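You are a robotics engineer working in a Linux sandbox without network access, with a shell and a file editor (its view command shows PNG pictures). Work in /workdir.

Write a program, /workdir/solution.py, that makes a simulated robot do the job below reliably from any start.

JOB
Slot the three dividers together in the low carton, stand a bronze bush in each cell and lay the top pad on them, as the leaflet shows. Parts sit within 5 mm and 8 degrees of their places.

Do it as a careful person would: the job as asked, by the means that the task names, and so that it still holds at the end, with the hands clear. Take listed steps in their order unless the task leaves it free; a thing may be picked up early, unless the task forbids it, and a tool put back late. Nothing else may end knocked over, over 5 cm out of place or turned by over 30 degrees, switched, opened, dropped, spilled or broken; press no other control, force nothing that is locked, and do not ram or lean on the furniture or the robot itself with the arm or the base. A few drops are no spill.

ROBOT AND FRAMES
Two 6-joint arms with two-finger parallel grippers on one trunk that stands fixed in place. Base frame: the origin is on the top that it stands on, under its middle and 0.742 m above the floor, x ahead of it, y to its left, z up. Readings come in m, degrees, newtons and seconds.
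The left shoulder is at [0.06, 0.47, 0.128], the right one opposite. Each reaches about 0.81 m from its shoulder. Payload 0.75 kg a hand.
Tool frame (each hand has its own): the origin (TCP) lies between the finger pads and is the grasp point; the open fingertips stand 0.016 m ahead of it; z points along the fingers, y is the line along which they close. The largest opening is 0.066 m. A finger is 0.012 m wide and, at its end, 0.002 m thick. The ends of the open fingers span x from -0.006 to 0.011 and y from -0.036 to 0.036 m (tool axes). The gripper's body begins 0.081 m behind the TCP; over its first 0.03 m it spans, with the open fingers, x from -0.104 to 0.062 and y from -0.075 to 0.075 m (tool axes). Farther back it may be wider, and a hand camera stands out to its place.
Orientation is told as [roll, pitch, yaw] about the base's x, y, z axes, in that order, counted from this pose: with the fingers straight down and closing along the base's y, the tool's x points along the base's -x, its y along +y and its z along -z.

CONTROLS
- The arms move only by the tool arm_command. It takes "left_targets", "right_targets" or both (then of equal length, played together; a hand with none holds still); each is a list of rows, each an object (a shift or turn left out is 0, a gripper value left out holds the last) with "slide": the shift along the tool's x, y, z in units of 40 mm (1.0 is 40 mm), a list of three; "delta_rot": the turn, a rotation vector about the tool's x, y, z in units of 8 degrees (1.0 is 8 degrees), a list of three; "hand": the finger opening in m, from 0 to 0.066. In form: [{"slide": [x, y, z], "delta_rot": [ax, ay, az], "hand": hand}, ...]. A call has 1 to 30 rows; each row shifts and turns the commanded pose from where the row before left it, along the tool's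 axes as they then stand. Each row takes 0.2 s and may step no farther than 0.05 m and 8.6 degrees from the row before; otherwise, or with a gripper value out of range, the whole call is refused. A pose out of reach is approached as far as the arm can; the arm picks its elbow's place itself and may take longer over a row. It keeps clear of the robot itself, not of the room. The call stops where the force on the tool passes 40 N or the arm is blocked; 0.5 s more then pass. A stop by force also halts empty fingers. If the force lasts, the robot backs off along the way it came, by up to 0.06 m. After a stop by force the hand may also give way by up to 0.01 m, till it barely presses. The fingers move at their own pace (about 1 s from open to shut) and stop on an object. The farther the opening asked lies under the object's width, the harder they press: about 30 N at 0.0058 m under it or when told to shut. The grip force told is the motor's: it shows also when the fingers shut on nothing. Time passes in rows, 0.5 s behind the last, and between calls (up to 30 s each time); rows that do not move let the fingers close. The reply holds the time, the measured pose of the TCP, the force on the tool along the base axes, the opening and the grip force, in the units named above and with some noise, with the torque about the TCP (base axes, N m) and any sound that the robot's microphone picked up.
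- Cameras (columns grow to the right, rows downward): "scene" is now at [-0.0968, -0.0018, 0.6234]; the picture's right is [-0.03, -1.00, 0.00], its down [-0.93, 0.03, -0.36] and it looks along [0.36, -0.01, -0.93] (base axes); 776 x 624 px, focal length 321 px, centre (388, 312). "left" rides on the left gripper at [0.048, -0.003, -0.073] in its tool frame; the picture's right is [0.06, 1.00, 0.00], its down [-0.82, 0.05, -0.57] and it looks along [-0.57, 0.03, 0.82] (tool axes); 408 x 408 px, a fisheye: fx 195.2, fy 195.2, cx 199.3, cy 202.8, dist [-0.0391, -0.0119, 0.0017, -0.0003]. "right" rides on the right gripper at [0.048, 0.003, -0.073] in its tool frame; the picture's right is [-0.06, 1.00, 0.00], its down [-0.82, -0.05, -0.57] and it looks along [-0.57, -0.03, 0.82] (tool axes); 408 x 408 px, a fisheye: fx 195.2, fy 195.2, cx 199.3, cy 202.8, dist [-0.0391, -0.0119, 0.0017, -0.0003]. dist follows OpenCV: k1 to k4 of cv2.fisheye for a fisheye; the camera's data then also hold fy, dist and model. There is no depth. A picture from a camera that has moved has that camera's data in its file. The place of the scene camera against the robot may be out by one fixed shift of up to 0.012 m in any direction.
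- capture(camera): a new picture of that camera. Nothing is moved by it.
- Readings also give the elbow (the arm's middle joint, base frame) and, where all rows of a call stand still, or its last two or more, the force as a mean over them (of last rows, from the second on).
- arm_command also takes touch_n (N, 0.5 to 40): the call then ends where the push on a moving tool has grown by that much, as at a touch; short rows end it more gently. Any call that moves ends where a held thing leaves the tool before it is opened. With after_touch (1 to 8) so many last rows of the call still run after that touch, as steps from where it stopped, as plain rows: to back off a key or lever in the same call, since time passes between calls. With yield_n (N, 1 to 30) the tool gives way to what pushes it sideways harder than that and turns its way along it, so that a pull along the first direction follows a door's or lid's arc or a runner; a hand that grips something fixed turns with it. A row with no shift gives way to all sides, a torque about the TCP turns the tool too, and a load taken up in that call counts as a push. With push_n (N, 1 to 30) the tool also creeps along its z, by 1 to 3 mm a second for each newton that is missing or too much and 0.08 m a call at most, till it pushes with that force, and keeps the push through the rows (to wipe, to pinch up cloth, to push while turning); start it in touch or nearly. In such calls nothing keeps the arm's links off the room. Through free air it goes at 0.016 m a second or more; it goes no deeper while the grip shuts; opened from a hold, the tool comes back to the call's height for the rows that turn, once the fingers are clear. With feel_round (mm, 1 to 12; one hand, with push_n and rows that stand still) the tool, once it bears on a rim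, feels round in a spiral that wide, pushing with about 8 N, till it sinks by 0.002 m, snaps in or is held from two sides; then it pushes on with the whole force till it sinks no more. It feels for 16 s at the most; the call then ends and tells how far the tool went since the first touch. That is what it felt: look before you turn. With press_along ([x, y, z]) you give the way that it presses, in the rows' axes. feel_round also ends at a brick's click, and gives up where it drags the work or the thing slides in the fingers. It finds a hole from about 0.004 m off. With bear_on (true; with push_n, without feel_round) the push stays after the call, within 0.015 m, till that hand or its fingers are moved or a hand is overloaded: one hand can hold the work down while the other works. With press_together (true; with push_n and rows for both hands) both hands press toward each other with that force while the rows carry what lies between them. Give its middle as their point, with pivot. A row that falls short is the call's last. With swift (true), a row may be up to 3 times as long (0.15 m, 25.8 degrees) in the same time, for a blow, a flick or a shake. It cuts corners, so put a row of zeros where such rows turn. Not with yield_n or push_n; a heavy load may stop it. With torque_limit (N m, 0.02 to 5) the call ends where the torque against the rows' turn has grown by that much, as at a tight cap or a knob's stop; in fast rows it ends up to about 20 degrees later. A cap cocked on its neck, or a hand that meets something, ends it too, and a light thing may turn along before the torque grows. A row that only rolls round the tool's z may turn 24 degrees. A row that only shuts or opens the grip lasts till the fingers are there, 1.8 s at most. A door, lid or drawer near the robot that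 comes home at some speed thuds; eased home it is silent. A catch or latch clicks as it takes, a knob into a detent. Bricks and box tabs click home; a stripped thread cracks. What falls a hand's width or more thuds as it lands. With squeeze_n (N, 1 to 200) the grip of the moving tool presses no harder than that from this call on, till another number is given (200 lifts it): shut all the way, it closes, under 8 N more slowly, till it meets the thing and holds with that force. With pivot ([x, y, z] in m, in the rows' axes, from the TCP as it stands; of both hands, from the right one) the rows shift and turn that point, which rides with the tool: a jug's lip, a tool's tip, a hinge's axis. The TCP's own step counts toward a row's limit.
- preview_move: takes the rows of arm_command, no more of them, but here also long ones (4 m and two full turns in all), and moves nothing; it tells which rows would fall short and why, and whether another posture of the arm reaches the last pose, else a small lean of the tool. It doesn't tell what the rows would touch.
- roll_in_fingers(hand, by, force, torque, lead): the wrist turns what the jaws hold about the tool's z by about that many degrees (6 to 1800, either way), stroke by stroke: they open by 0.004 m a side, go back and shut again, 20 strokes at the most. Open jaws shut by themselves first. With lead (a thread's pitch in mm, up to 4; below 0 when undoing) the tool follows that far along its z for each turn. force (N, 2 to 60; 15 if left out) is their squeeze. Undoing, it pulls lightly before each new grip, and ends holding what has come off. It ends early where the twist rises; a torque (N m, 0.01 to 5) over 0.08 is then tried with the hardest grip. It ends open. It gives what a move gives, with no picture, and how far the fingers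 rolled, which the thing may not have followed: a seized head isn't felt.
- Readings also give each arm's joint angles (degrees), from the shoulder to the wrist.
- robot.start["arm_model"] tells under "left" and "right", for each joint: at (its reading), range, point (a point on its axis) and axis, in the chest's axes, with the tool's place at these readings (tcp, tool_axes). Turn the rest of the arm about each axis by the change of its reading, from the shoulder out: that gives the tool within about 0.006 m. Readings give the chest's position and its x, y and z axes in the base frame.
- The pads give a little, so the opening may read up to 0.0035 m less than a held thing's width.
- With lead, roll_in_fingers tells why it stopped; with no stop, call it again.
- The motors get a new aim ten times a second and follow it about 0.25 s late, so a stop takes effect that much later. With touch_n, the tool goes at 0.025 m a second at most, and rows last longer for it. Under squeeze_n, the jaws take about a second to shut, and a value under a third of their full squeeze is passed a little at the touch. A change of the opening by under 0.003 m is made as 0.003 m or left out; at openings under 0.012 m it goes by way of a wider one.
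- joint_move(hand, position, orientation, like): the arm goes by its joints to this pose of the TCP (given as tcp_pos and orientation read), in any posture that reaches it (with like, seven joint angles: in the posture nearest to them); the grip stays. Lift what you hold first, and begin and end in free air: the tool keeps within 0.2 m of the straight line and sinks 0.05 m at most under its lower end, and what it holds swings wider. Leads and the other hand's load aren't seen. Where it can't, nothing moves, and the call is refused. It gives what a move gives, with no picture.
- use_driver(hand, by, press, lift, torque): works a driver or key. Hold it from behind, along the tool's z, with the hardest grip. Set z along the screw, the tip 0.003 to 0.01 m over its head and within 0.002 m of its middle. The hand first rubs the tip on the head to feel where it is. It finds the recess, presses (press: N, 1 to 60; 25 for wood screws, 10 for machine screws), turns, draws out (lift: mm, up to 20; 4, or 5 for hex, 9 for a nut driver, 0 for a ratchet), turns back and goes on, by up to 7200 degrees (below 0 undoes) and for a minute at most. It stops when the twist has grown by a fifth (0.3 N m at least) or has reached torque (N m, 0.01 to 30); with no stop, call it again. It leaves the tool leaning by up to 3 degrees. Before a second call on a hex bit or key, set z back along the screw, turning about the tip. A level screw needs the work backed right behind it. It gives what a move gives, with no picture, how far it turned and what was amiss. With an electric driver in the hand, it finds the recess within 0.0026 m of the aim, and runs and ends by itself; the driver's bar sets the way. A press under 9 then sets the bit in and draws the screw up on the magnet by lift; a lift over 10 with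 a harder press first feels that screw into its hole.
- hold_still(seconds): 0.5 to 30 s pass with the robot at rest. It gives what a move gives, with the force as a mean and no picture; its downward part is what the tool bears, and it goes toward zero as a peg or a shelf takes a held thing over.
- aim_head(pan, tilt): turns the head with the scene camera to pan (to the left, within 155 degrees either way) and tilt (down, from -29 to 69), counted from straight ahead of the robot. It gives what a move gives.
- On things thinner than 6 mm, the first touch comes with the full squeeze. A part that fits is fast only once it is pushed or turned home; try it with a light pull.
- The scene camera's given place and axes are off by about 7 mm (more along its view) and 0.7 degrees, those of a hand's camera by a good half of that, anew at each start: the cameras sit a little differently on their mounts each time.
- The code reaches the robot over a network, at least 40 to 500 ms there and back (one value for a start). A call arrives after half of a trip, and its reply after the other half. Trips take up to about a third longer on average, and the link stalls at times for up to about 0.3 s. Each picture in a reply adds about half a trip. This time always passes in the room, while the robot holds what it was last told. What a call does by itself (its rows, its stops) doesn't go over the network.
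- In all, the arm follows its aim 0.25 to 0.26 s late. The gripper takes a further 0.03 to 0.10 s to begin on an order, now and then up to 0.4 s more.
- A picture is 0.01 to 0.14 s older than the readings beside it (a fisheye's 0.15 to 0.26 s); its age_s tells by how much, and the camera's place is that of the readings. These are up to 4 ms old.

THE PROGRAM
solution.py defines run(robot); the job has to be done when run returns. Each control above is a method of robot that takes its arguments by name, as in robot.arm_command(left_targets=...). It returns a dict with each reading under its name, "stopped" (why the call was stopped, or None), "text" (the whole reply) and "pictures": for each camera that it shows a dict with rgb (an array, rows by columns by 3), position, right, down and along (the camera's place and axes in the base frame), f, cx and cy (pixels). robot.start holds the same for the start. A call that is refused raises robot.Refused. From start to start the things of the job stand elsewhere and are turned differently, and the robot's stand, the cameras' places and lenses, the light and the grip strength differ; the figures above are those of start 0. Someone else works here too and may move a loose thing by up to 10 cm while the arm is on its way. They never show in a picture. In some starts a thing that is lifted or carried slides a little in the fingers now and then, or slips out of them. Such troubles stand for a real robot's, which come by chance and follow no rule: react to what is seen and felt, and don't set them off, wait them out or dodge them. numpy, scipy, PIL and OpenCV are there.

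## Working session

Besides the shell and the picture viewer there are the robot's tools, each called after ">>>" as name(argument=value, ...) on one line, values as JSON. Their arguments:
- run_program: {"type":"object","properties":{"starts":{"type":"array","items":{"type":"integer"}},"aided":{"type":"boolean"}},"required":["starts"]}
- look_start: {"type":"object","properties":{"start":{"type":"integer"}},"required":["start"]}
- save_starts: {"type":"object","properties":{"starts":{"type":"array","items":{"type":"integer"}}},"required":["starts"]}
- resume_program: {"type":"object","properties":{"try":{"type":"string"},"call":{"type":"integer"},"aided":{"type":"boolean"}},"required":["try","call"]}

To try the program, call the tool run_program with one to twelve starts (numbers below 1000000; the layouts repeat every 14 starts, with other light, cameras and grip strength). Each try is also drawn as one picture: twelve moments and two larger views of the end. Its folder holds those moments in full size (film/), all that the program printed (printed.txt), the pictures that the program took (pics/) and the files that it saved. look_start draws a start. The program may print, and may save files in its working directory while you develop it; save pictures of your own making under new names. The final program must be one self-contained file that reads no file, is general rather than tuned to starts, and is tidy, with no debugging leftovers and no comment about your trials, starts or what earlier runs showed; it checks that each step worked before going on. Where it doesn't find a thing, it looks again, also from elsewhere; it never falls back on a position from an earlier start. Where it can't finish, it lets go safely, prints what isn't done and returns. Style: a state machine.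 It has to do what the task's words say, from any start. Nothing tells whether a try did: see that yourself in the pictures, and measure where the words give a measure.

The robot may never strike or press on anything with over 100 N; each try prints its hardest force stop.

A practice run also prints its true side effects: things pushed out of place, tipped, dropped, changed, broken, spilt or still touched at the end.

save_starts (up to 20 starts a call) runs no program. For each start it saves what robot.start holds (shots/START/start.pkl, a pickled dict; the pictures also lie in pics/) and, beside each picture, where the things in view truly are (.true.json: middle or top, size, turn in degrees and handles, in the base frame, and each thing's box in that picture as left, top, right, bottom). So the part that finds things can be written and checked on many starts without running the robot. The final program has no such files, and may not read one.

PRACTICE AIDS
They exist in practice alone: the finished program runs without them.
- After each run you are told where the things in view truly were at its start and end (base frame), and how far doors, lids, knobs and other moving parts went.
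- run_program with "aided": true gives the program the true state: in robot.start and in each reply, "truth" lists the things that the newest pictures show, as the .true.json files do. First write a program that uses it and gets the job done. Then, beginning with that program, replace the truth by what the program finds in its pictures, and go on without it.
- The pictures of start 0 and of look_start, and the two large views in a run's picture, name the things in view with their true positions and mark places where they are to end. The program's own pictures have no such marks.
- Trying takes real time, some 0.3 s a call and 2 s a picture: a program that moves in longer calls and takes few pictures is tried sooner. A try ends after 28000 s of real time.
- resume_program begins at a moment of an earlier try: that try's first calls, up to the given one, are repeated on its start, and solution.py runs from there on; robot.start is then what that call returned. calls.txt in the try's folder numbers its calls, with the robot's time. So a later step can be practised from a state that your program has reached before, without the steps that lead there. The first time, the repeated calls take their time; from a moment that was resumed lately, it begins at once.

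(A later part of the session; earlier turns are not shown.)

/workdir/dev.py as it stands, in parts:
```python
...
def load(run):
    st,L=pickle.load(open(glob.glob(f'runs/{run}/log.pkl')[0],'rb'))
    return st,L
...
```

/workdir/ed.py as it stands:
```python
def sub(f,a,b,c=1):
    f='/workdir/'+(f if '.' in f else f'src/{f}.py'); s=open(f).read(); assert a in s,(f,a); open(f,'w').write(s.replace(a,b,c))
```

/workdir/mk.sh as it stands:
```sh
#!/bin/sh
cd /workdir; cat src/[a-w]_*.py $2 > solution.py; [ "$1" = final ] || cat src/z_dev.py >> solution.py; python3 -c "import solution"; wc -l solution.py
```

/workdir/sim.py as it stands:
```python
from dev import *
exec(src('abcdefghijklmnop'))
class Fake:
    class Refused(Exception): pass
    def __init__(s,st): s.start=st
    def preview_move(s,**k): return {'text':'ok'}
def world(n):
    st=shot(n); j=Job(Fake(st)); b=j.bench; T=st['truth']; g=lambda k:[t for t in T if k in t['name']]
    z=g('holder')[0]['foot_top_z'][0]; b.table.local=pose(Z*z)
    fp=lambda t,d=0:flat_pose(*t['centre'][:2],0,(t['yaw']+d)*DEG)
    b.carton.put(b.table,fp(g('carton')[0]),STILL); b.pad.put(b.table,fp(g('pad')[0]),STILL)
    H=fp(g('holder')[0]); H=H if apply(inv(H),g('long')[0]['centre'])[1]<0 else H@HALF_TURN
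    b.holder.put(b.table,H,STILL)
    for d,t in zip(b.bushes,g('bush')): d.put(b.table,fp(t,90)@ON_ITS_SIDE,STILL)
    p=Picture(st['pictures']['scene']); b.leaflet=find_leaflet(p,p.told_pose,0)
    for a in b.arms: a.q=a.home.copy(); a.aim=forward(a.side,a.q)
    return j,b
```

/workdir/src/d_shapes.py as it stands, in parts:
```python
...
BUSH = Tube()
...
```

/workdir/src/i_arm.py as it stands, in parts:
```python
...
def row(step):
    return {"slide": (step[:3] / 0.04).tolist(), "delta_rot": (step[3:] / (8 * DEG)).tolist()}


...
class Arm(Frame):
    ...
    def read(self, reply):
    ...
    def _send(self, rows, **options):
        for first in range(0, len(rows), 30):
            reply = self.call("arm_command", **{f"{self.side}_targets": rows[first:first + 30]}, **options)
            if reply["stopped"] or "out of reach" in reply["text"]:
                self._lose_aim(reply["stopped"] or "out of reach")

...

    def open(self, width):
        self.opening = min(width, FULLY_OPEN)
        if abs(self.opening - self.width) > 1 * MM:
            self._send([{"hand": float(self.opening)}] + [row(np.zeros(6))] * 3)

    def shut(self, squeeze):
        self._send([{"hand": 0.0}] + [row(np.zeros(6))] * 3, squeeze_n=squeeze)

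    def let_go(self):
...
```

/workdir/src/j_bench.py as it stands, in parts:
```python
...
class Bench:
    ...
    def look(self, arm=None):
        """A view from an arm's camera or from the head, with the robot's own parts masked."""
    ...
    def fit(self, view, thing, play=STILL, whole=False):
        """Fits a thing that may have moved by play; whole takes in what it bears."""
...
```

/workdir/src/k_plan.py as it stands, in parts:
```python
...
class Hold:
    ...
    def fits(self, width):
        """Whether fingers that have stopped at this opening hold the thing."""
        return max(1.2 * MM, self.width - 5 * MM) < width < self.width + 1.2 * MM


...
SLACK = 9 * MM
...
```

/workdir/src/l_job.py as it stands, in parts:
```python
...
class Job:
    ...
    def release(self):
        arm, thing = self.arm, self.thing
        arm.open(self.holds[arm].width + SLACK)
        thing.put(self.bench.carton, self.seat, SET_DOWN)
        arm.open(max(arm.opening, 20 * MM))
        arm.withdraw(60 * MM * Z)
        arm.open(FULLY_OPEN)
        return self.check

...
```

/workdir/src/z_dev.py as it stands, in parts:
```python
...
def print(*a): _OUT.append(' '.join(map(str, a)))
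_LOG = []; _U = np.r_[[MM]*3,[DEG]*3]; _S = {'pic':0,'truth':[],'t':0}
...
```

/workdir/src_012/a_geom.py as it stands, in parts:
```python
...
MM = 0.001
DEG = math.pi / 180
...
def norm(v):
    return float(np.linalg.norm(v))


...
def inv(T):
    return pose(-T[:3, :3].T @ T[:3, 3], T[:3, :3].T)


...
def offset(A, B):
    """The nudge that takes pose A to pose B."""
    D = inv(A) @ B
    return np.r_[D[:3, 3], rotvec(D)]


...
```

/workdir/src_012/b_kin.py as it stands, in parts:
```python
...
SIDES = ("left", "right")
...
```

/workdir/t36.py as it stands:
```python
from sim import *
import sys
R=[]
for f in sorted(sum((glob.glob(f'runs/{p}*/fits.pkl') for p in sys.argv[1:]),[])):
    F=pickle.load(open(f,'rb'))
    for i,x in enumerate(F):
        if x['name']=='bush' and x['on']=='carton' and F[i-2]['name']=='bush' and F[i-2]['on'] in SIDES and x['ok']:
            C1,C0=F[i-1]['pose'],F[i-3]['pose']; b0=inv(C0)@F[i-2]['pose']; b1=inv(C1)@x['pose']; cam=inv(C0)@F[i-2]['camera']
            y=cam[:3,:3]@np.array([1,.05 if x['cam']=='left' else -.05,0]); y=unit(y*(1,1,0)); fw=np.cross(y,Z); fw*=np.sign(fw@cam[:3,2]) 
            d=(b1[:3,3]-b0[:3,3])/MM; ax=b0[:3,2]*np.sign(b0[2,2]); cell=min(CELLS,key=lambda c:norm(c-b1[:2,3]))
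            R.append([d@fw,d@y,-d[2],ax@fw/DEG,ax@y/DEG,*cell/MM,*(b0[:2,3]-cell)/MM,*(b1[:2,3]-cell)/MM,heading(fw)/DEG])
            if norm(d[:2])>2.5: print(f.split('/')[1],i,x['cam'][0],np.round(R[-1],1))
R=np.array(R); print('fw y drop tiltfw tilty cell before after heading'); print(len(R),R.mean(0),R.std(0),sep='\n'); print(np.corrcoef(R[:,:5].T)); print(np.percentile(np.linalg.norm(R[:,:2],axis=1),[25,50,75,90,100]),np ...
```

View /workdir/start0/pics/000_scene.png

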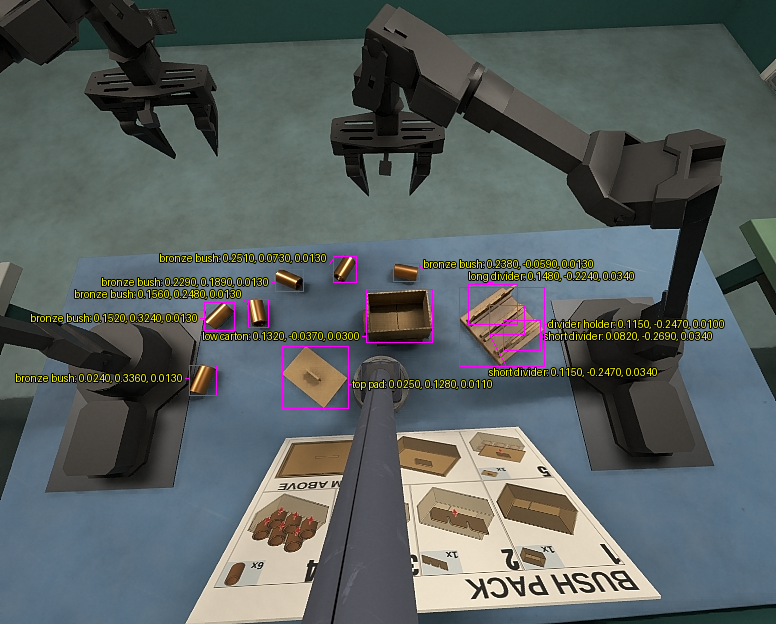

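```bash
cd /workdir && python3 - <<'E'
from ed import sub
sub('l_job','''        arm, thing = self.arm, self.thing
        arm.open(self.holds[arm].width + SLACK)
''','''        arm, thing = self.arm, self.thing
        if thing.shape is BUSH:
            arm.set_fingers(self.holds[arm].width + 0.3 * MM)
            print('   eased', arm.width, _LOG[-1][2][arm.side+'_grip_force'], self.bench.fit(self.bench.look(arm), thing)[0].support)
        arm.open(self.holds[arm].width + SLACK)
''')
sub('i_arm','''            self._send([{"hand": float(self.opening)}] + [row(np.zeros(6))] * 3)
''','''            self.set_fingers(self.opening)
''')
sub('i_arm','''        self._send([{"hand": 0.0}] + [row(np.zeros(6))] * 3, squeeze_n=squeeze)
''','''        self.set_fingers(0, squeeze_n=squeeze)
''')
sub('i_arm','''    def open(self''','''    def set_fingers(self, width, **options):
        self._send([{"hand": float(width)}] + [row(np.zeros(6))] * 3, **options)

    def open(self''')
sub('t36.py',"and x['ok']:","and x['ok'] and F[i-3]['name']=='carton':")
E
./mk.sh; grep -n -A14 'left the tool' runs/017_start124/dev.txt | grep -v '^[0-9]*-   f[0-9]* .* ok' | cut -c1-330 | head -20;  grep -n -B12 -A30 'did not go home' runs/017_start166/dev.txt | cut -c1-200
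```

```text
2454 solution.py
870:   NOTE 1003 arm_command stopped in row 1 (left hand): the held thing left the tool; the commanded pose is now the measured one
871:Setback: the left arm did not get there: stopped in row 1 (left hand): the held thing left the tool; the commanded pose is now the measured one.
872-[898s c1003] recover
873-[906s c1008] survey
874-   LOST ['top pad']
876-[916s c1013] choose
877-   hold usual [ 0.  0. 19.] points [ 0.  0. -1.] closes [0. 1. 0.] opening 0.026000000000000002 from table
878-[925s c1016] pick left top pad [ 21. 168.  -1.] [ -98.   -4.  122.   -2.   61. -151.] 0.066
881-   settle 1 True [-1.   0.6  1.3] 0.2
883-   settle 1 True [-0.3 -0.3  0.1] 0.2
884-   grip 0.0029 33.6
885-[940s c1029] carry left top pad [ 22. 169.  74.] [ -98.   -5.  122.   -2.   62. -150.] 0.0029
632-   f239 right carton@table ok s0.65 n72 chi0 -0.0 0.2 -0.0 -0.0 -0.0 -0.0
633-   f240 right top pad@left ok s0.60 n66 chi0 0.6 -0.0 0.1 -0.0 -0.5 -0.0
634-   f241 left carton@table ok s0.84 n100 chi16 -1.3 -0.1 0.2 0.0 -0.1 -0.0
635-   f242 left top pad@left ok s0.83 n78 chi5 -0.9 0.2 -0.4 0.1 0.1 -0.1
636-   settle 1 True [-0.  -0.4  0.6] 0.1
637-   lower 12..3 -0.0 -1.4 1.9 | 0.1 -1.9 3.5 | 0.0 -1.9 3.0
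638-[973s c812] insert
639-   lower 1..-1 -0.1 -2.0 5.3
640-   f243 right carton@table ok s0.67 n91 chi1 -0.1 0.0 -0.3 0.0 0.1 -0.0
641-   f244 right top pad@left ok s0.85 n46 chi2 0.7 0.0 -0.1 -0.0 -2.1 0.0
642-   f245 left carton@table ok s0.86 n157 chi9 0.3 0.5 -0.8 -0.0 -0.0 0.1
643-   f246 left top pad@left ok s0.91 n79 chi2 -0.3 0.1 0.2 0.0 -0.4 -0.0
644:Setback: the top pad did not go home.
645-[974s c815] recover
646-[986s c820] carry left top pad [109. -48. 117.] [-83.  34.  57.  -2.  87.  -1.] 0.0027
647-   f247 left top pad@left ok s0.88 n78 chi0 -0.1 -0.0 0.5 -0.1 -0.3 0.1
648-[995s c825] enter left top pad [111. -45.  78.] [-84.  37.  58.  -1.  86.  -1.] 0.0027
649-   f248 right carton@table ok s0.65 n76 chi1 -0.4 0.7 0.1 0.1 0.0 0.0
650-   f249 right top pad@left ok s0.59 n67 chi0 0.3 0.0 -0.3 -0.1 -0.0 -0.0
651-   f250 left carton@table ok s0.87 n74 chi2 -0.1 -0.5 -0.2 -0.1 0.1 -0.0
652-   f251 left top pad@left ok s0.85 n78 chi1 0.0 0.1 0.2 0.1 -0.2 -0.0
653-   lower 26..15 1.0 -0.8 1.4 | 1.0 -0.3 -1.4 | -0.2 -1.2 2.4
654-   f252 right carton@table ok s0.65 n73 chi0 0.0 0.1 -0.0 -0.0 -0.0 -0.0
655-   f253 right top pad@left ok s0.61 n67 chi0 -0.1 0.1 -0.5 -0.1 0.4 -0.1
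656-   f254 left carton@table ok s0.88 n99 chi3 -0.0 -0.3 -0.3 -0.0 0.1 0.0
657-   f255 left top pad@left ok s0.86 n78 chi9 0.0 0.3 1.2 0.2 0.3 -0.1
658-   settle 1 True [-0.9 -0.5 -0.1] 0.2
659-   lower 12..3 -1.3 -0.4 1.7 | -0.3 -0.7 0.6
660-[1004s c835] insert
661-   lower 1..-1 -0.1 -0.9 2.9
662-   f256 right carton@table ok s0.63 n97 chi0 0.1 0.0 -0.1 -0.0 0.0 0.0
663-   f257 right top pad@left ok s0.70 n31 chi0 -0.6 0.1 -0.5 0.0 0.7 0.0
664-   f258 left carton@table ok s0.84 n155 chi5 0.0 0.5 0.2 -0.1 -0.2 0.1
665-   f259 left top pad@left ok s0.93 n79 chi1 -0.0 -0.2 0.1 -0.1 -0.1 0.0
666-[1005s c838] release
667-[1014s c843] check
668-   f260 right carton@table ok s0.70 n109 chi0 0.1 -0.1 -0.2 -0.0 0.0 0.0
669-   f261 right top pad@carton ok s0.72 n30 chi1 -0.6 -0.9 0.3 0.0 0.4 -0.2
670-   f262 left carton@table ok s0.86 n176 chi1 0.2 0.2 0.2 0.0 -0.1 -0.0
671-   f263 left top pad@carton ok s0.96 n101 chi4 0.9 1.1 0.9 0.0 -0.4 -0.0
672-   BELIEF top p(-0.3 -0.2 57.0 y-0 t0) long (0.2 -0.2 6.7 y0 t0) short(19.0 -0.1 6.5 y2 t0) short(-19.2 -0.2 6.5 y0 t0) bush(-39.5 -19.9 30.7 y-0 t0) bush(2.3 -21.6 30.8 y0 t0) bush(0.6 20.0 30.8 
673-   TRUE long (-0 0 30 y1 t0) short(18 0 30 y2 t0) short(-19 -0 30 y0 t0) bronz(36 -20 31 y-0 t0) bronz(39 21 31 y0 t0) bronz(2 -21 31 y0 t180) bronz(-39 19 31 y-0 t180) bronz(-0 21 31 y0 t0) bronz
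674-[1014s c845] survey
```

>>> run_program(starts=[149,150,151,153,154,155,156,157], aided=true)

```text
start 149: the program ran to its end; ended at 991 s after 576 calls; force stops 0; side effects: none; picture: runs/018_start149/film.png
truly, at the start (base frame, m): long divider middle [0.103, -0.276, 0.032], turned 93.0 degrees; short divider middle [0.063, -0.278, 0.032], turned 93.0 degrees; short divider middle [0.024, -0.28, 0.032], turned 93.0 degrees; bronze bush middle [0.066, -0.123, 0.011], turned 143.0 degrees; bronze bush middle [0.148, -0.165, 0.011], turned -16.0 degrees; bronze bush middle [0.15, 0.351, 0.011], turned -168.0 degrees; bronze bush middle [0.231, 0.248, 0.011], turned 101.0 degrees; bronze bush middle [-0.099, 0.164, 0.011], turned -65.0 degrees; bronze bush middle [0.139, 0.242, 0.011], turned -160.0 degrees; top pad middle [0.085, 0.15, 0.009], turned -3.0 degrees; low carton middle [0.126, 0.009, 0.028], turned 90.0 degrees; divider holder middle [0.063, -0.278, 0.008], turned 93.0 degrees
truly, at the end (base frame, m): bronze bush middle [0.108, 0.05, 0.027], turned 31.0 degrees; top pad middle [0.127, 0.009, 0.065], turned -90.0 degrees; divider holder middle [0.063, -0.278, 0.008], turned 93.0 degrees
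Done: the dividers, the bushes and the top pad are in the carton.
cpu 94

start 150: the program ran to its end; ended at 757 s after 434 calls; force stops 0; side effects: none; picture: runs/018_start150/film.png
truly, at the start (base frame, m): long divider middle [0.191, 0.283, 0.036], turned -109.0 degrees; short divider middle [0.228, 0.27, 0.036], turned -109.0 degrees; short divider middle [0.266, 0.258, 0.036], turned -109.0 degrees; bronze bush middle [0.122, -0.087, 0.015], turned 61.0 degrees; bronze bush middle [0.266, -0.002, 0.015], turned 3.0 degrees; bronze bush middle [-0.034, -0.108, 0.015], turned 82.0 degrees; bronze bush middle [0.011, -0.194, 0.015], turned -179.0 degrees; bronze bush middle [0.056, -0.328, 0.015], turned 101.0 degrees; bronze bush middle [0.204, -0.219, 0.015], turned 173.0 degrees; top pad middle [0.11, -0.23, 0.013], turned -80.0 degrees; leaflet middle [0.482, 0.145, 0.133], turned -86.0 degrees; divider holder middle [0.228, 0.27, 0.012], turned -109.0 degrees; low carton middle [0.142, 0.052, 0.032], turned -91.0 degrees
truly, at the end (base frame, m): long divider middle [0.142, 0.051, 0.03], turned -90.0 degrees; short divider middle [0.142, 0.07, 0.03], turned 169.0 degrees; short divider middle [0.142, 0.031, 0.03], turned 173.0 degrees; bronze bush middle [0.163, 0.046, 0.031], turned -30.0 degrees; bronze bush middle [0.266, -0.002, 0.015], turned 3.0 degrees; bronze bush middle [-0.034, -0.108, 0.015], turned 82.0 degrees; bronze bush middle [0.011, -0.194, 0.015], turned -179.0 degrees; bronze bush middle [0.056, -0.328, 0.015], turned 101.0 degrees; bronze bush middle [0.121, 0.055, 0.031], turned -48.0 degrees; top pad middle [0.11, -0.23, 0.013], turned -80.0 degrees; divider holder middle [0.228, 0.27, 0.012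], turned -109.0 degrees; leaflet middle [0.482, 0.145, 0.133], turned -86.0 degrees
Setback: the bush is not in its place.
Setback: the short divider cannot be taken as it lies.
Setback: the short divider cannot be taken as it lies.
Setback: the short divider cannot be taken as it lies.
Setback: the short divider cannot be taken as it lies.
Not done, still to be packed: short divider, short divider, bush, bush, bush, bush, bush, bush, top pad.
cpu 116

start 151: the program ran to its end; ended at 860 s after 583 calls; force stops 0; side effects: none; picture: runs/018_start151/film.png
truly, at the start (base frame, m): long divider middle [0.158, -0.259, 0.029], turned 80.0 degrees; short divider middle [0.119, -0.251, 0.029], turned 80.0 degrees; short divider middle [0.08, -0.244, 0.029], turned 80.0 degrees; bronze bush middle [0.315, 0.215, 0.008], turned -115.0 degrees; bronze bush middle [0.127, 0.242, 0.008], turned 74.0 degrees; bronze bush middle [0.21, 0.342, 0.008], turned -57.0 degrees; bronze bush middle [0.243, -0.063, 0.008], turned 18.0 degrees; bronze bush middle [0.187, 0.038, 0.008], turned 159.0 degrees; bronze bush middle [0.25, 0.103, 0.008], turned -130.0 degrees; top pad middle [-0.017, 0.13, 0.006], turned 42.0 degrees; low carton middle [0.103, -0.091, 0.025], turned 83.0 degrees; divider holder middle [0.119, -0.251, 0.005], turned 80.0 degrees
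truly, at the end (base frame, m): bronze bush middle [0.089, -0.048, 0.024], turned 45.0 degrees; top pad middle [0.103, -0.091, 0.062], turned -97.0 degrees; divider holder middle [0.119, -0.251, 0.005], turned 79.0 degrees
Done: the dividers, the bushes and the top pad are in the carton.
cpu 100

start 153: the program ran to its end; ended at 833 s after 587 calls; force stops 0; side effects: none; picture: runs/018_start153/film.png
truly, at the start (base frame, m): long divider middle [0.164, -0.182, 0.027], turned 113.0 degrees; short divider middle [0.127, -0.197, 0.027], turned 113.0 degrees; short divider middle [0.09, -0.213, 0.027], turned 113.0 degrees; bronze bush middle [0.134, 0.312, 0.006], turned -127.0 degrees; bronze bush middle [0.021, 0.301, 0.006], turned 158.0 degrees; bronze bush middle [0.226, 0.391, 0.006], turned 41.0 degrees; bronze bush middle [0.231, 0.101, 0.006], turned 12.0 degrees; bronze bush middle [0.254, 0.014, 0.006], turned 59.0 degrees; bronze bush middle [0.209, 0.29, 0.006], turned 50.0 degrees; top pad middle [0.058, 0.142, 0.004], turned 170.0 degrees; low carton middle [0.121, -0.028, 0.023], turned 84.0 degrees; divider holder middle [0.127, -0.197, 0.003], turned 113.0 degrees
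truly, at the end (base frame, m): bronze bush middle [0.146, 0.01, 0.022], turned 32.0 degrees; bronze bush middle [0.104, 0.013, 0.022], turned 1.0 degrees; top pad middle [0.121, -0.029, 0.06], turned 85.0 degrees; divider holder middle [0.126, -0.198, 0.003], turned 113.0 degrees
Done: the dividers, the bushes and the top pad are in the carton.
cpu 90

start 154: the program ran to its end; ended at 1025 s after 657 calls; force stops 0; side effects: none; picture: runs/018_start154/film.png
truly, at the start (base frame, m): long divider middle [0.148, -0.224, 0.035], turned 124.0 degrees; short divider middle [0.115, -0.247, 0.035], turned 124.0 degrees; short divider middle [0.082, -0.269, 0.035], turned 124.0 degrees; bronze bush middle [0.238, -0.059, 0.014], turned -15.0 degrees; bronze bush middle [0.156, 0.248, 0.014], turned -73.0 degrees; bronze bush middle [0.152, 0.324, 0.014], turned -128.0 degrees; bronze bush middle [0.229, 0.189, 0.014], turned 153.0 degrees; bronze bush middle [0.251, 0.073, 0.014], turned -118.0 degrees; bronze bush middle [0.024, 0.336, 0.014], turned -105.0 degrees; top pad middle [0.025, 0.128, 0.012], turned -129.0 degrees; low carton middle [0.132, -0.037, 0.031], turned 92.0 degrees; divider holder middle [0.115, -0.247, 0.011], turned 124.0 degrees
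truly, at the end (base frame, m): bronze bush middle [0.11, 0.004, 0.03], turned 21.0 degrees; top pad middle [0.131, -0.036, 0.068], turned 91.0 degrees; divider holder middle [0.116, -0.247, 0.011], turned 124.0 degrees
Setback: the right arm did not get there: stopped in row 11 (right hand): the held thing left the tool; the co
Done: the dividers, the bushes and the top pad are in the carton.
cpu 108

start 155: the program ran to its end; ended at 652 s after 410 calls; force stops 0; side effects: none; picture: runs/018_start155/film.png
truly, at the start (base frame, m): long divider middle [0.228, -0.104, 0.032], turned 100.0 degrees; short divider middle [0.188, -0.111, 0.032], turned 100.0 degrees; short divider middle [0.149, -0.117, 0.032], turned 100.0 degrees; bronze bush middle [0.301, -0.096, 0.011], turned 38.0 degrees; bronze bush middle [0.339, 0.18, 0.011], turned 105.0 degrees; bronze bush middle [0.012, 0.305, 0.011], turned -54.0 degrees; bronze bush middle [0.317, 0.024, 0.011], turned -33.0 degrees; bronze bush middle [0.254, 0.337, 0.011], turned -82.0 degrees; bronze bush middle [0.079, 0.199, 0.011], turned -160.0 degrees; top pad middle [0.218, 0.2, 0.009], turned 23.0 degrees; divider holder middle [0.188, -0.111, 0.008], turned 100.0 degrees; low carton middle [0.187, 0.061, 0.028], turned 92.0 degrees
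truly, at the end (base frame, m): long divider middle [0.188, 0.062, 0.026], turned 92.0 degrees; short divider middle [0.283, 0.122, 0.02], turned -120.0 degrees; short divider middle [0.189, 0.043, 0.026], turned 2.0 degrees; bronze bush middle [0.301, -0.096, 0.011], turned 38.0 degrees; bronze bush middle [0.339, 0.18, 0.011], turned 105.0 degrees; bronze bush middle [0.012, 0.305, 0.011], turned -54.0 degrees; bronze bush middle [0.208, 0.067, 0.027], turned 40.0 degrees; bronze bush middle [0.254, 0.337, 0.011], turned -82.0 degrees; bronze bush middle [0.079, 0.199, 0.011], turned -160.0 degrees; top pad middle [0.218, 0.2, 0.009], turned 23.0 degrees; divider holder middle [0.189, -0.111, 0.008], turned 100.0 degrees; low carton middle [0.188, 0.061, 0.028], turned 92.0 degrees
Setback: the bush is not in its place.
Setback: the bush cannot be taken as it lies.
Setback: the bush cannot be taken as it lies.
Setback: the bush cannot be taken as it lies.
Setback: the bush cannot be taken as it lies.
Not done, still to be packed: short divider, bush, bush, bush, bush, bush, bush, top pad.
cpu 95

start 156: the program ran to its end; ended at 876 s after 584 calls; force stops 0; side effects: none; picture: runs/018_start156/film.png
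truly, at the start (base frame, m): long divider middle [0.207, -0.189, 0.03], turned 88.0 degrees; short divider middle [0.167, -0.187, 0.03], turned 88.0 degrees; short divider middle [0.127, -0.186, 0.03], turned 88.0 degrees; bronze bush middle [0.219, 0.093, 0.009], turned -60.0 degrees; bronze bush middle [0.134, 0.276, 0.009], turned -60.0 degrees; bronze bush middle [0.293, 0.229, 0.009], turned 47.0 degrees; bronze bush middle [0.259, -0.083, 0.009], turned 49.0 degrees; bronze bush middle [0.146, 0.185, 0.009], turned -140.0 degrees; bronze bush middle [0.211, 0.267, 0.009], turned 99.0 degrees; top pad middle [-0.102, 0.31, 0.007], turned 126.0 degrees; divider holder middle [0.167, -0.187, 0.006], turned 88.0 degrees; low carton middle [0.115, 0.07, 0.026], turned 84.0 degrees
truly, at the end (base frame, m): top pad middle [0.115, 0.069, 0.063], turned 85.0 degrees; divider holder middle [0.167, -0.187, 0.006], turned 87.0 degrees
Done: the dividers, the bushes and the top pad are in the carton.
cpu 95

start 157: the program ran to its end; ended at 853 s after 614 calls; force stops 0; side effects: none; picture: runs/018_start157/film.png
truly, at the start (base frame, m): long divider middle [0.253, -0.225, 0.029], turned 78.0 degrees; short divider middle [0.213, -0.217, 0.029], turned 78.0 degrees; short divider middle [0.174, -0.208, 0.029], turned 78.0 degrees; bronze bush middle [0.045, 0.089, 0.008], turned 154.0 degrees; bronze bush middle [0.326, 0.108, 0.008], turned -152.0 degrees; bronze bush middle [0.101, 0.194, 0.008], turned 155.0 degrees; bronze bush middle [0.207, -0.101, 0.008], turned 44.0 degrees; bronze bush middle [0.132, 0.271, 0.008], turned 105.0 degrees; bronze bush middle [0.241, 0.008, 0.008], turned -172.0 degrees; top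 pad middle [0.248, 0.25, 0.006], turned -19.0 degrees; low carton middle [0.14, 0.057, 0.025], turned 87.0 degrees; divider holder middle [0.213, -0.217, 0.005], turned 78.0 degrees
truly, at the end (base frame, m): bronze bush middle [0.164, 0.097, 0.024], turned -42.0 degrees; top pad middle [0.141, 0.057, 0.062], turned -92.0 degrees; divider holder middle [0.213, -0.217, 0.005], turned 78.0 degrees
Setback: the top pad is no longer where it was.
Done: the dividers, the bushes and the top pad are in the carton.
cpu 103
```

```bash
cd /workdir && python3 t36.py 018; grep -h eased runs/018*/dev.txt | awk '{printf "%s/%s/%.1f ",$2,$3,$4}'; echo; for s in 150 155; do grep -n -B22 -A14 'not in its place' runs/018_start$s/dev.txt | grep -v 'NOTE' | cut -c1-200; done
```

```text
018_start150 125 r [ -0.3  -4.3  26.8  -1.5   0.9   0.  -19.6  -1.1  -0.6  -5.    1.3  61.6]
018_start150 142 r [ 4.3  4.6 32.2  0.1 -0.1  0.  19.6 -1.9  2.4  4.4  2.2 46. ]
018_start153 177 l [ -1.8   3.1  32.4   0.1  -0.2 -38.6  19.6  -0.2   0.2   3.4   0.6 126. ]
018_start154 154 l [ -3.5  -1.9  32.2  -0.1  -0.6   0.   19.6   1.4   1.5   2.4  -2.3 132.2]
018_start155 126 l [ -4.3   4.3  27.1   1.6   0.1   0.  -19.6  -1.1  -0.5   5.   -0.8 132.2]
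018_start156 160 l [  0.7   2.9  31.9  -0.2  -0.1 -38.6 -19.6  -1.1  -0.1   0.9   2.1 125. ]
fw y drop tiltfw tilty cell before after heading
39
[ -0.16   0.24  30.48  -0.03   0.06   0.    -0.5    0.28  -0.18   0.66  -0.07 100.49]
[ 1.32  1.63  2.52  0.42  0.28 30.28 19.59  1.07  1.14  1.63  1.   28.68]
[[ 1.    0.11 -0.05 -0.29  0.17]
 [ 0.11  1.    0.09  0.54 -0.19]
 [-0.05  0.09  1.   -0.1  -0.06]
 [-0.29  0.54 -0.1   1.   -0.31]
 [ 0.17 -0.19 -0.06 -0.31  1.  ]]
[0.55 1.09 1.64 3.68 6.29] [0.84 1.26 1.84 3.34 5.18]
0.0304/0.1/0.3 0.0304/0.0/0.3 0.0302/0.1/0.2 0.0304/0.1/0.2 0.0299/0.1/0.3 0.0304/0.0/0.2 0.0305/0.0/0.2 0.0305/0.1/0.3 0.0304/0.0/0.3 0.0304/0.0/0.2 0.03/0.1/0.3 0.03/0.1/0.2 0.0304/0.0/0.3 0.0304/0.0/0.3 0.0302/0.0/0.3 0.0302/0.1/0.2 0.0302/0.1/0.3 0.0305/0.1/0.2 0.0305/0.0/0.3 0.0305/0.1/0.2 0.0303/0.1/0.2 0.0303/0.0/0.2 0.0299/0.1/0.3 0.0303/0.0/0.1 0.0299/0.0/0.2 0.0303/0.3/0.2 0.0302/0.1/0.2 0.0302/0.0/0.3 0.0302/0.0/0.3 0.0302/0.1/0.2 0.0302/0.1/0.2 0.0302/0.1/0.3 0.0299/0.0/0.2 0.0304/0.0/0.3 0.0304/0.1/0.3 0.0304/0.0/0.3 0.03/0.3/0.2 0.03/0.1/0.3 0.0307/0.1/0.2 
224-   f133 right carton@table ok s0.89 n81 chi12 -0.7 -2.3 0.7 -0.2 0.2 0.1
225-   f134 right bush@right ok s0.66 n87 chi1 -0.4 0.1 0.8 0.2 -1.1 -0.0
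226-   lower 76..65 0.0 0.4 -1.0 | 0.0 -0.3 -0.4 | 0.5 0.6 -0.3
227-   f135 right carton@table ok s0.89 n86 chi2 0.1 -0.2 0.3 0.1 0.0 0.1
228-   f136 right bush@right ok s0.62 n88 chi0 -0.0 0.0 -0.0 -0.1 -0.1 -0.0
229-   settle 1 True [-0.9  0.4 -1.1] 0.3
230-   lower 62..53 -1.5 0.6 0.7 | -1.0 0.6 0.0
231-[514s c328] insert
232-   f137 right carton@table ok s0.90 n92 chi1 0.1 -0.2 -0.0 0.1 0.1 0.0
233-   f138 right bush@right ok s0.63 n88 chi0 0.1 0.1 0.1 0.1 -0.0 -0.0
234-   settle 0 True [0.1 0.2 0.2] 0.1
235-   lower 51..32 -0.3 0.4 -0.5 | -0.4 0.6 -0.3 | -0.2 0.8 0.4 | -0.4 -0.3 0.3 | -1.4 -1.2 -0.2
236-   f139 right carton@table ok s0.90 n114 chi1 -0.2 -0.1 0.0 0.1 0.0 0.0
237-   f140 right bush@right ok s0.59 n83 chi1 0.0 0.1 0.1 0.0 0.0 -0.0
238-[522s c336] release
239-   eased 0.0305 0.1 0.29280300036964746
240-[532s c342] check
241-   f141 right carton@table ok s0.87 n157 chi4 -0.5 0.3 0.3 0.1 0.1 0.4
242-   f142 right bush@carton ok s0.85 n43 chi10 -4.6 1.1 -0.0 -0.2 -0.5 -0.0
243-   f143 right long divider@carton ok s0.90 n52 chi2 0.0 -0.6 -0.0 0.2 0.1 -0.3
244-   f144 right short divider@carton NO s0.39 n32 chi2 -0.1 0.1 -0.0 0.1 -0.0 -3.2
245-   f145 right short divider@carton ok s0.88 n31 chi12 0.0 0.2 0.0 -0.0 -0.3 -7.0
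246:Setback: the bush is not in its place.
247-[532s c343] recover
248-[534s c344] survey
249-[540s c347] choose
250-Setback: the short divider cannot be taken as it lies.
251-[540s c347] recover
252-[545s c348] survey
253-   LOST ['short divider']
254-[545s c349] hunt
255-   spot [148.  33.   1.] ['short divider']
256-   f146 left carton@table ok s0.82 n182 chi1 0.4 0.5 0.4 0.1 -0.0 0.1
257-   f147 left carton@table ok s0.76 n157 chi5 0.6 0.1 -0.9 -0.5 -0.1 0.1
258-   f148 left carton@table ok s0.84 n159 chi4 0.3 -0.6 -1.0 0.2 -0.2 0.1
259-   f149 left carton@table ok s0.79 n157 chi2 0.5 0.4 -0.9 0.3 -0.0 0.1
260-   f150 right carton@table ok s0.78 n178 chi0 -0.2 0.1 0.0 0.0 0.1 0.0
189-   f117 left carton@table ok s0.92 n120 chi2 1.5 0.2 -0.2 -0.0 -0.3 -0.1
190-   f118 left bush@left ok s0.67 n83 chi1 0.2 0.0 1.0 -0.1 1.2 -0.0
191-   lower 76..65 0.1 0.6 1.1 | -0.6 1.6 -1.2 | -0.1 -0.1 -0.1
192-   f119 left carton@table ok s0.92 n138 chi4 -0.6 0.0 0.2 -0.1 0.0 -0.1
193-   f120 left bush@left ok s0.68 n86 chi0 0.1 -0.0 0.4 0.0 -0.2 0.0
194-   settle 1 True [-0.2  0.2 -0.8] 0.4
195-   lower 62..53 0.2 0.3 -0.4 | -0.4 0.5 -0.2
196-[398s c273] insert
197-   f121 left carton@table ok s0.89 n150 chi3 -0.1 -0.4 0.3 0.1 -0.0 -0.1
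198-   f122 left bush@left ok s0.67 n86 chi0 -0.1 -0.0 -0.2 -0.0 -0.1 0.0
199-   settle 2 True [0.6 0.1 0.2] 0.4
200-   lower 51..30 0.7 0.6 -1.1 | 0.4 0.4 1.1 | 0.3 0.6 -0.4 | 0.1 0.1 -0.6 | 0.3 0.1 -0.1
201-   f123 left carton@table ok s0.84 n180 chi4 0.7 0.1 0.2 -0.0 0.0 -0.1
202-   f124 left bush@left ok s0.57 n85 chi7 -1.0 0.1 -2.8 -0.0 -1.7 -0.0
203-[407s c283] release
204-   eased 0.0302 0.1 0.2498650755991457
205-[416s c289] check
206-   f125 left carton@table ok s0.90 n144 chi1 0.1 -0.5 0.0 -0.1 0.0 -0.0
207-   f126 left bush@carton ok s0.90 n41 chi12 4.2 2.9 -0.2 -0.6 0.4 0.0
208-   f127 left long divider@carton ok s0.85 n57 chi0 -0.0 -0.3 -0.0 0.1 0.1 0.4
209-   f128 left short divider@carton ok s0.84 n33 chi19 -0.2 0.0 0.1 0.0 -0.3 8.8
210-   f129 left short divider@carton ok s0.87 n38 chi0 0.1 -0.1 -0.0 -0.2 -0.2 0.3
211:Setback: the bush is not in its place.
212-[416s c290] recover
213-[418s c291] survey
214-[422s c294] choose
215-   hold usual [-18.   0.  42.] points [ 0.  0. -1.] closes [0. 1. 0.] opening 0.02 from carton
216-[429s c296] pick left short divider [189.  83.   4.] [-72.  12.  95.  -2.  76. -82.] 0.0659
217-   f130 left carton@table ok s0.89 n185 chi2 -0.3 1.1 -0.2 0.3 0.1 0.0
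218-   f131 left short divider@carton ok s0.92 n33 chi0 0.3 0.0 0.1 0.0 0.1 0.3
219-   f132 left carton@table ok s0.83 n204 chi6 -0.0 0.5 -0.6 0.3 -0.0 -0.1
220-   f133 left short divider@carton ok s0.93 n39 chi0 0.2 -0.1 0.2 0.0 -0.0 -0.0
221-   settle 1 True [-0.3  0.5 -0.1] 0.2
222-   f134 left carton@table ok s0.75 n177 chi1 -0.1 -0.2 0.2 0.1 -0.1 0.0
223-   f135 left short divider@carton ok s0.95 n45 chi1 0.2 0.0 0.3 -0.1 -0.3 0.1
224-   settle 1 True [0.3 0.6 0.3] 0.5
225-   grip 0.0029 32.9
```

```bash
cd /workdir && cat > t37.py <<'E'
from sim import *
import sys
for f in sorted(sum((glob.glob(f'runs/{p}*/fits.pkl') for p in sys.argv[1:]),[])):
    F=pickle.load(open(f,'rb')); prev=None; o=[]
    for i,x in enumerate(F):
        if x['on'] in SIDES and x['cam']==x['on'] and x['ok']:
            L=inv(x['camera'])@x['pose']
            if prev is not None and prev[0]==x['name']:
                D=offset(prev[1],L)
                if x['name']=='bush': D[5]=0
                if norm(D[:3])>3.2*MM or norm(D[3:])>3*DEG: o.append(f"f{i} {x['name'][:5]} {(D/np.r_[[MM]*3,[DEG]*3]).round().astype(int)} s{x['support']:.2f}")
            prev=(x['name'],L)
        elif x['on'] not in SIDES and x['name']!='carton' and x['name']!='divider holder': prev=None
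    t=open(f.replace('fits.pkl','dev.txt')).read().split('\n')
    for k,l in enumerate(t):
        if 'NOTE' in l and 'left the tool' in l: o.append('OUT '+next(m for m in t[k::-1] if '] pick' in m).split('[')[1].split('pick')[1]+next(m for m in t[k::-1] if m.startswith('['))[:20])
    if o: print(f.split('/')[1],' | '.join(o))
E
python3 t37.py 013 017 018
```

```text
013_start124 f172 bush [ 1  0  1  0 -5  0] s0.55
013_start125 f255 top p [ 0  0 -5  0 -1  0] s0.87
013_start127 f121 bush [2 0 4 0 2 0] s0.58 | f122 bush [-1  0 -3  0 -1  0] s0.65 | f142 bush [2 0 3 0 1 0] s0.60
017_start124 OUT  left top pad [885s c991] pick lef
017_start148 OUT  left top pad [913s c539] carry le
017_start166 f104 short [ 43 -38  22 -89  -5  -6] s0.65 | OUT  right short divider [212s c140] carry ri
018_start153 f186 bush [ 0  0 -2  0  4  0] s0.64
018_start154 OUT  right short divider [224s c140] carry ri
018_start157 f186 bush [-1  0  1  0  3  0] s0.70
```

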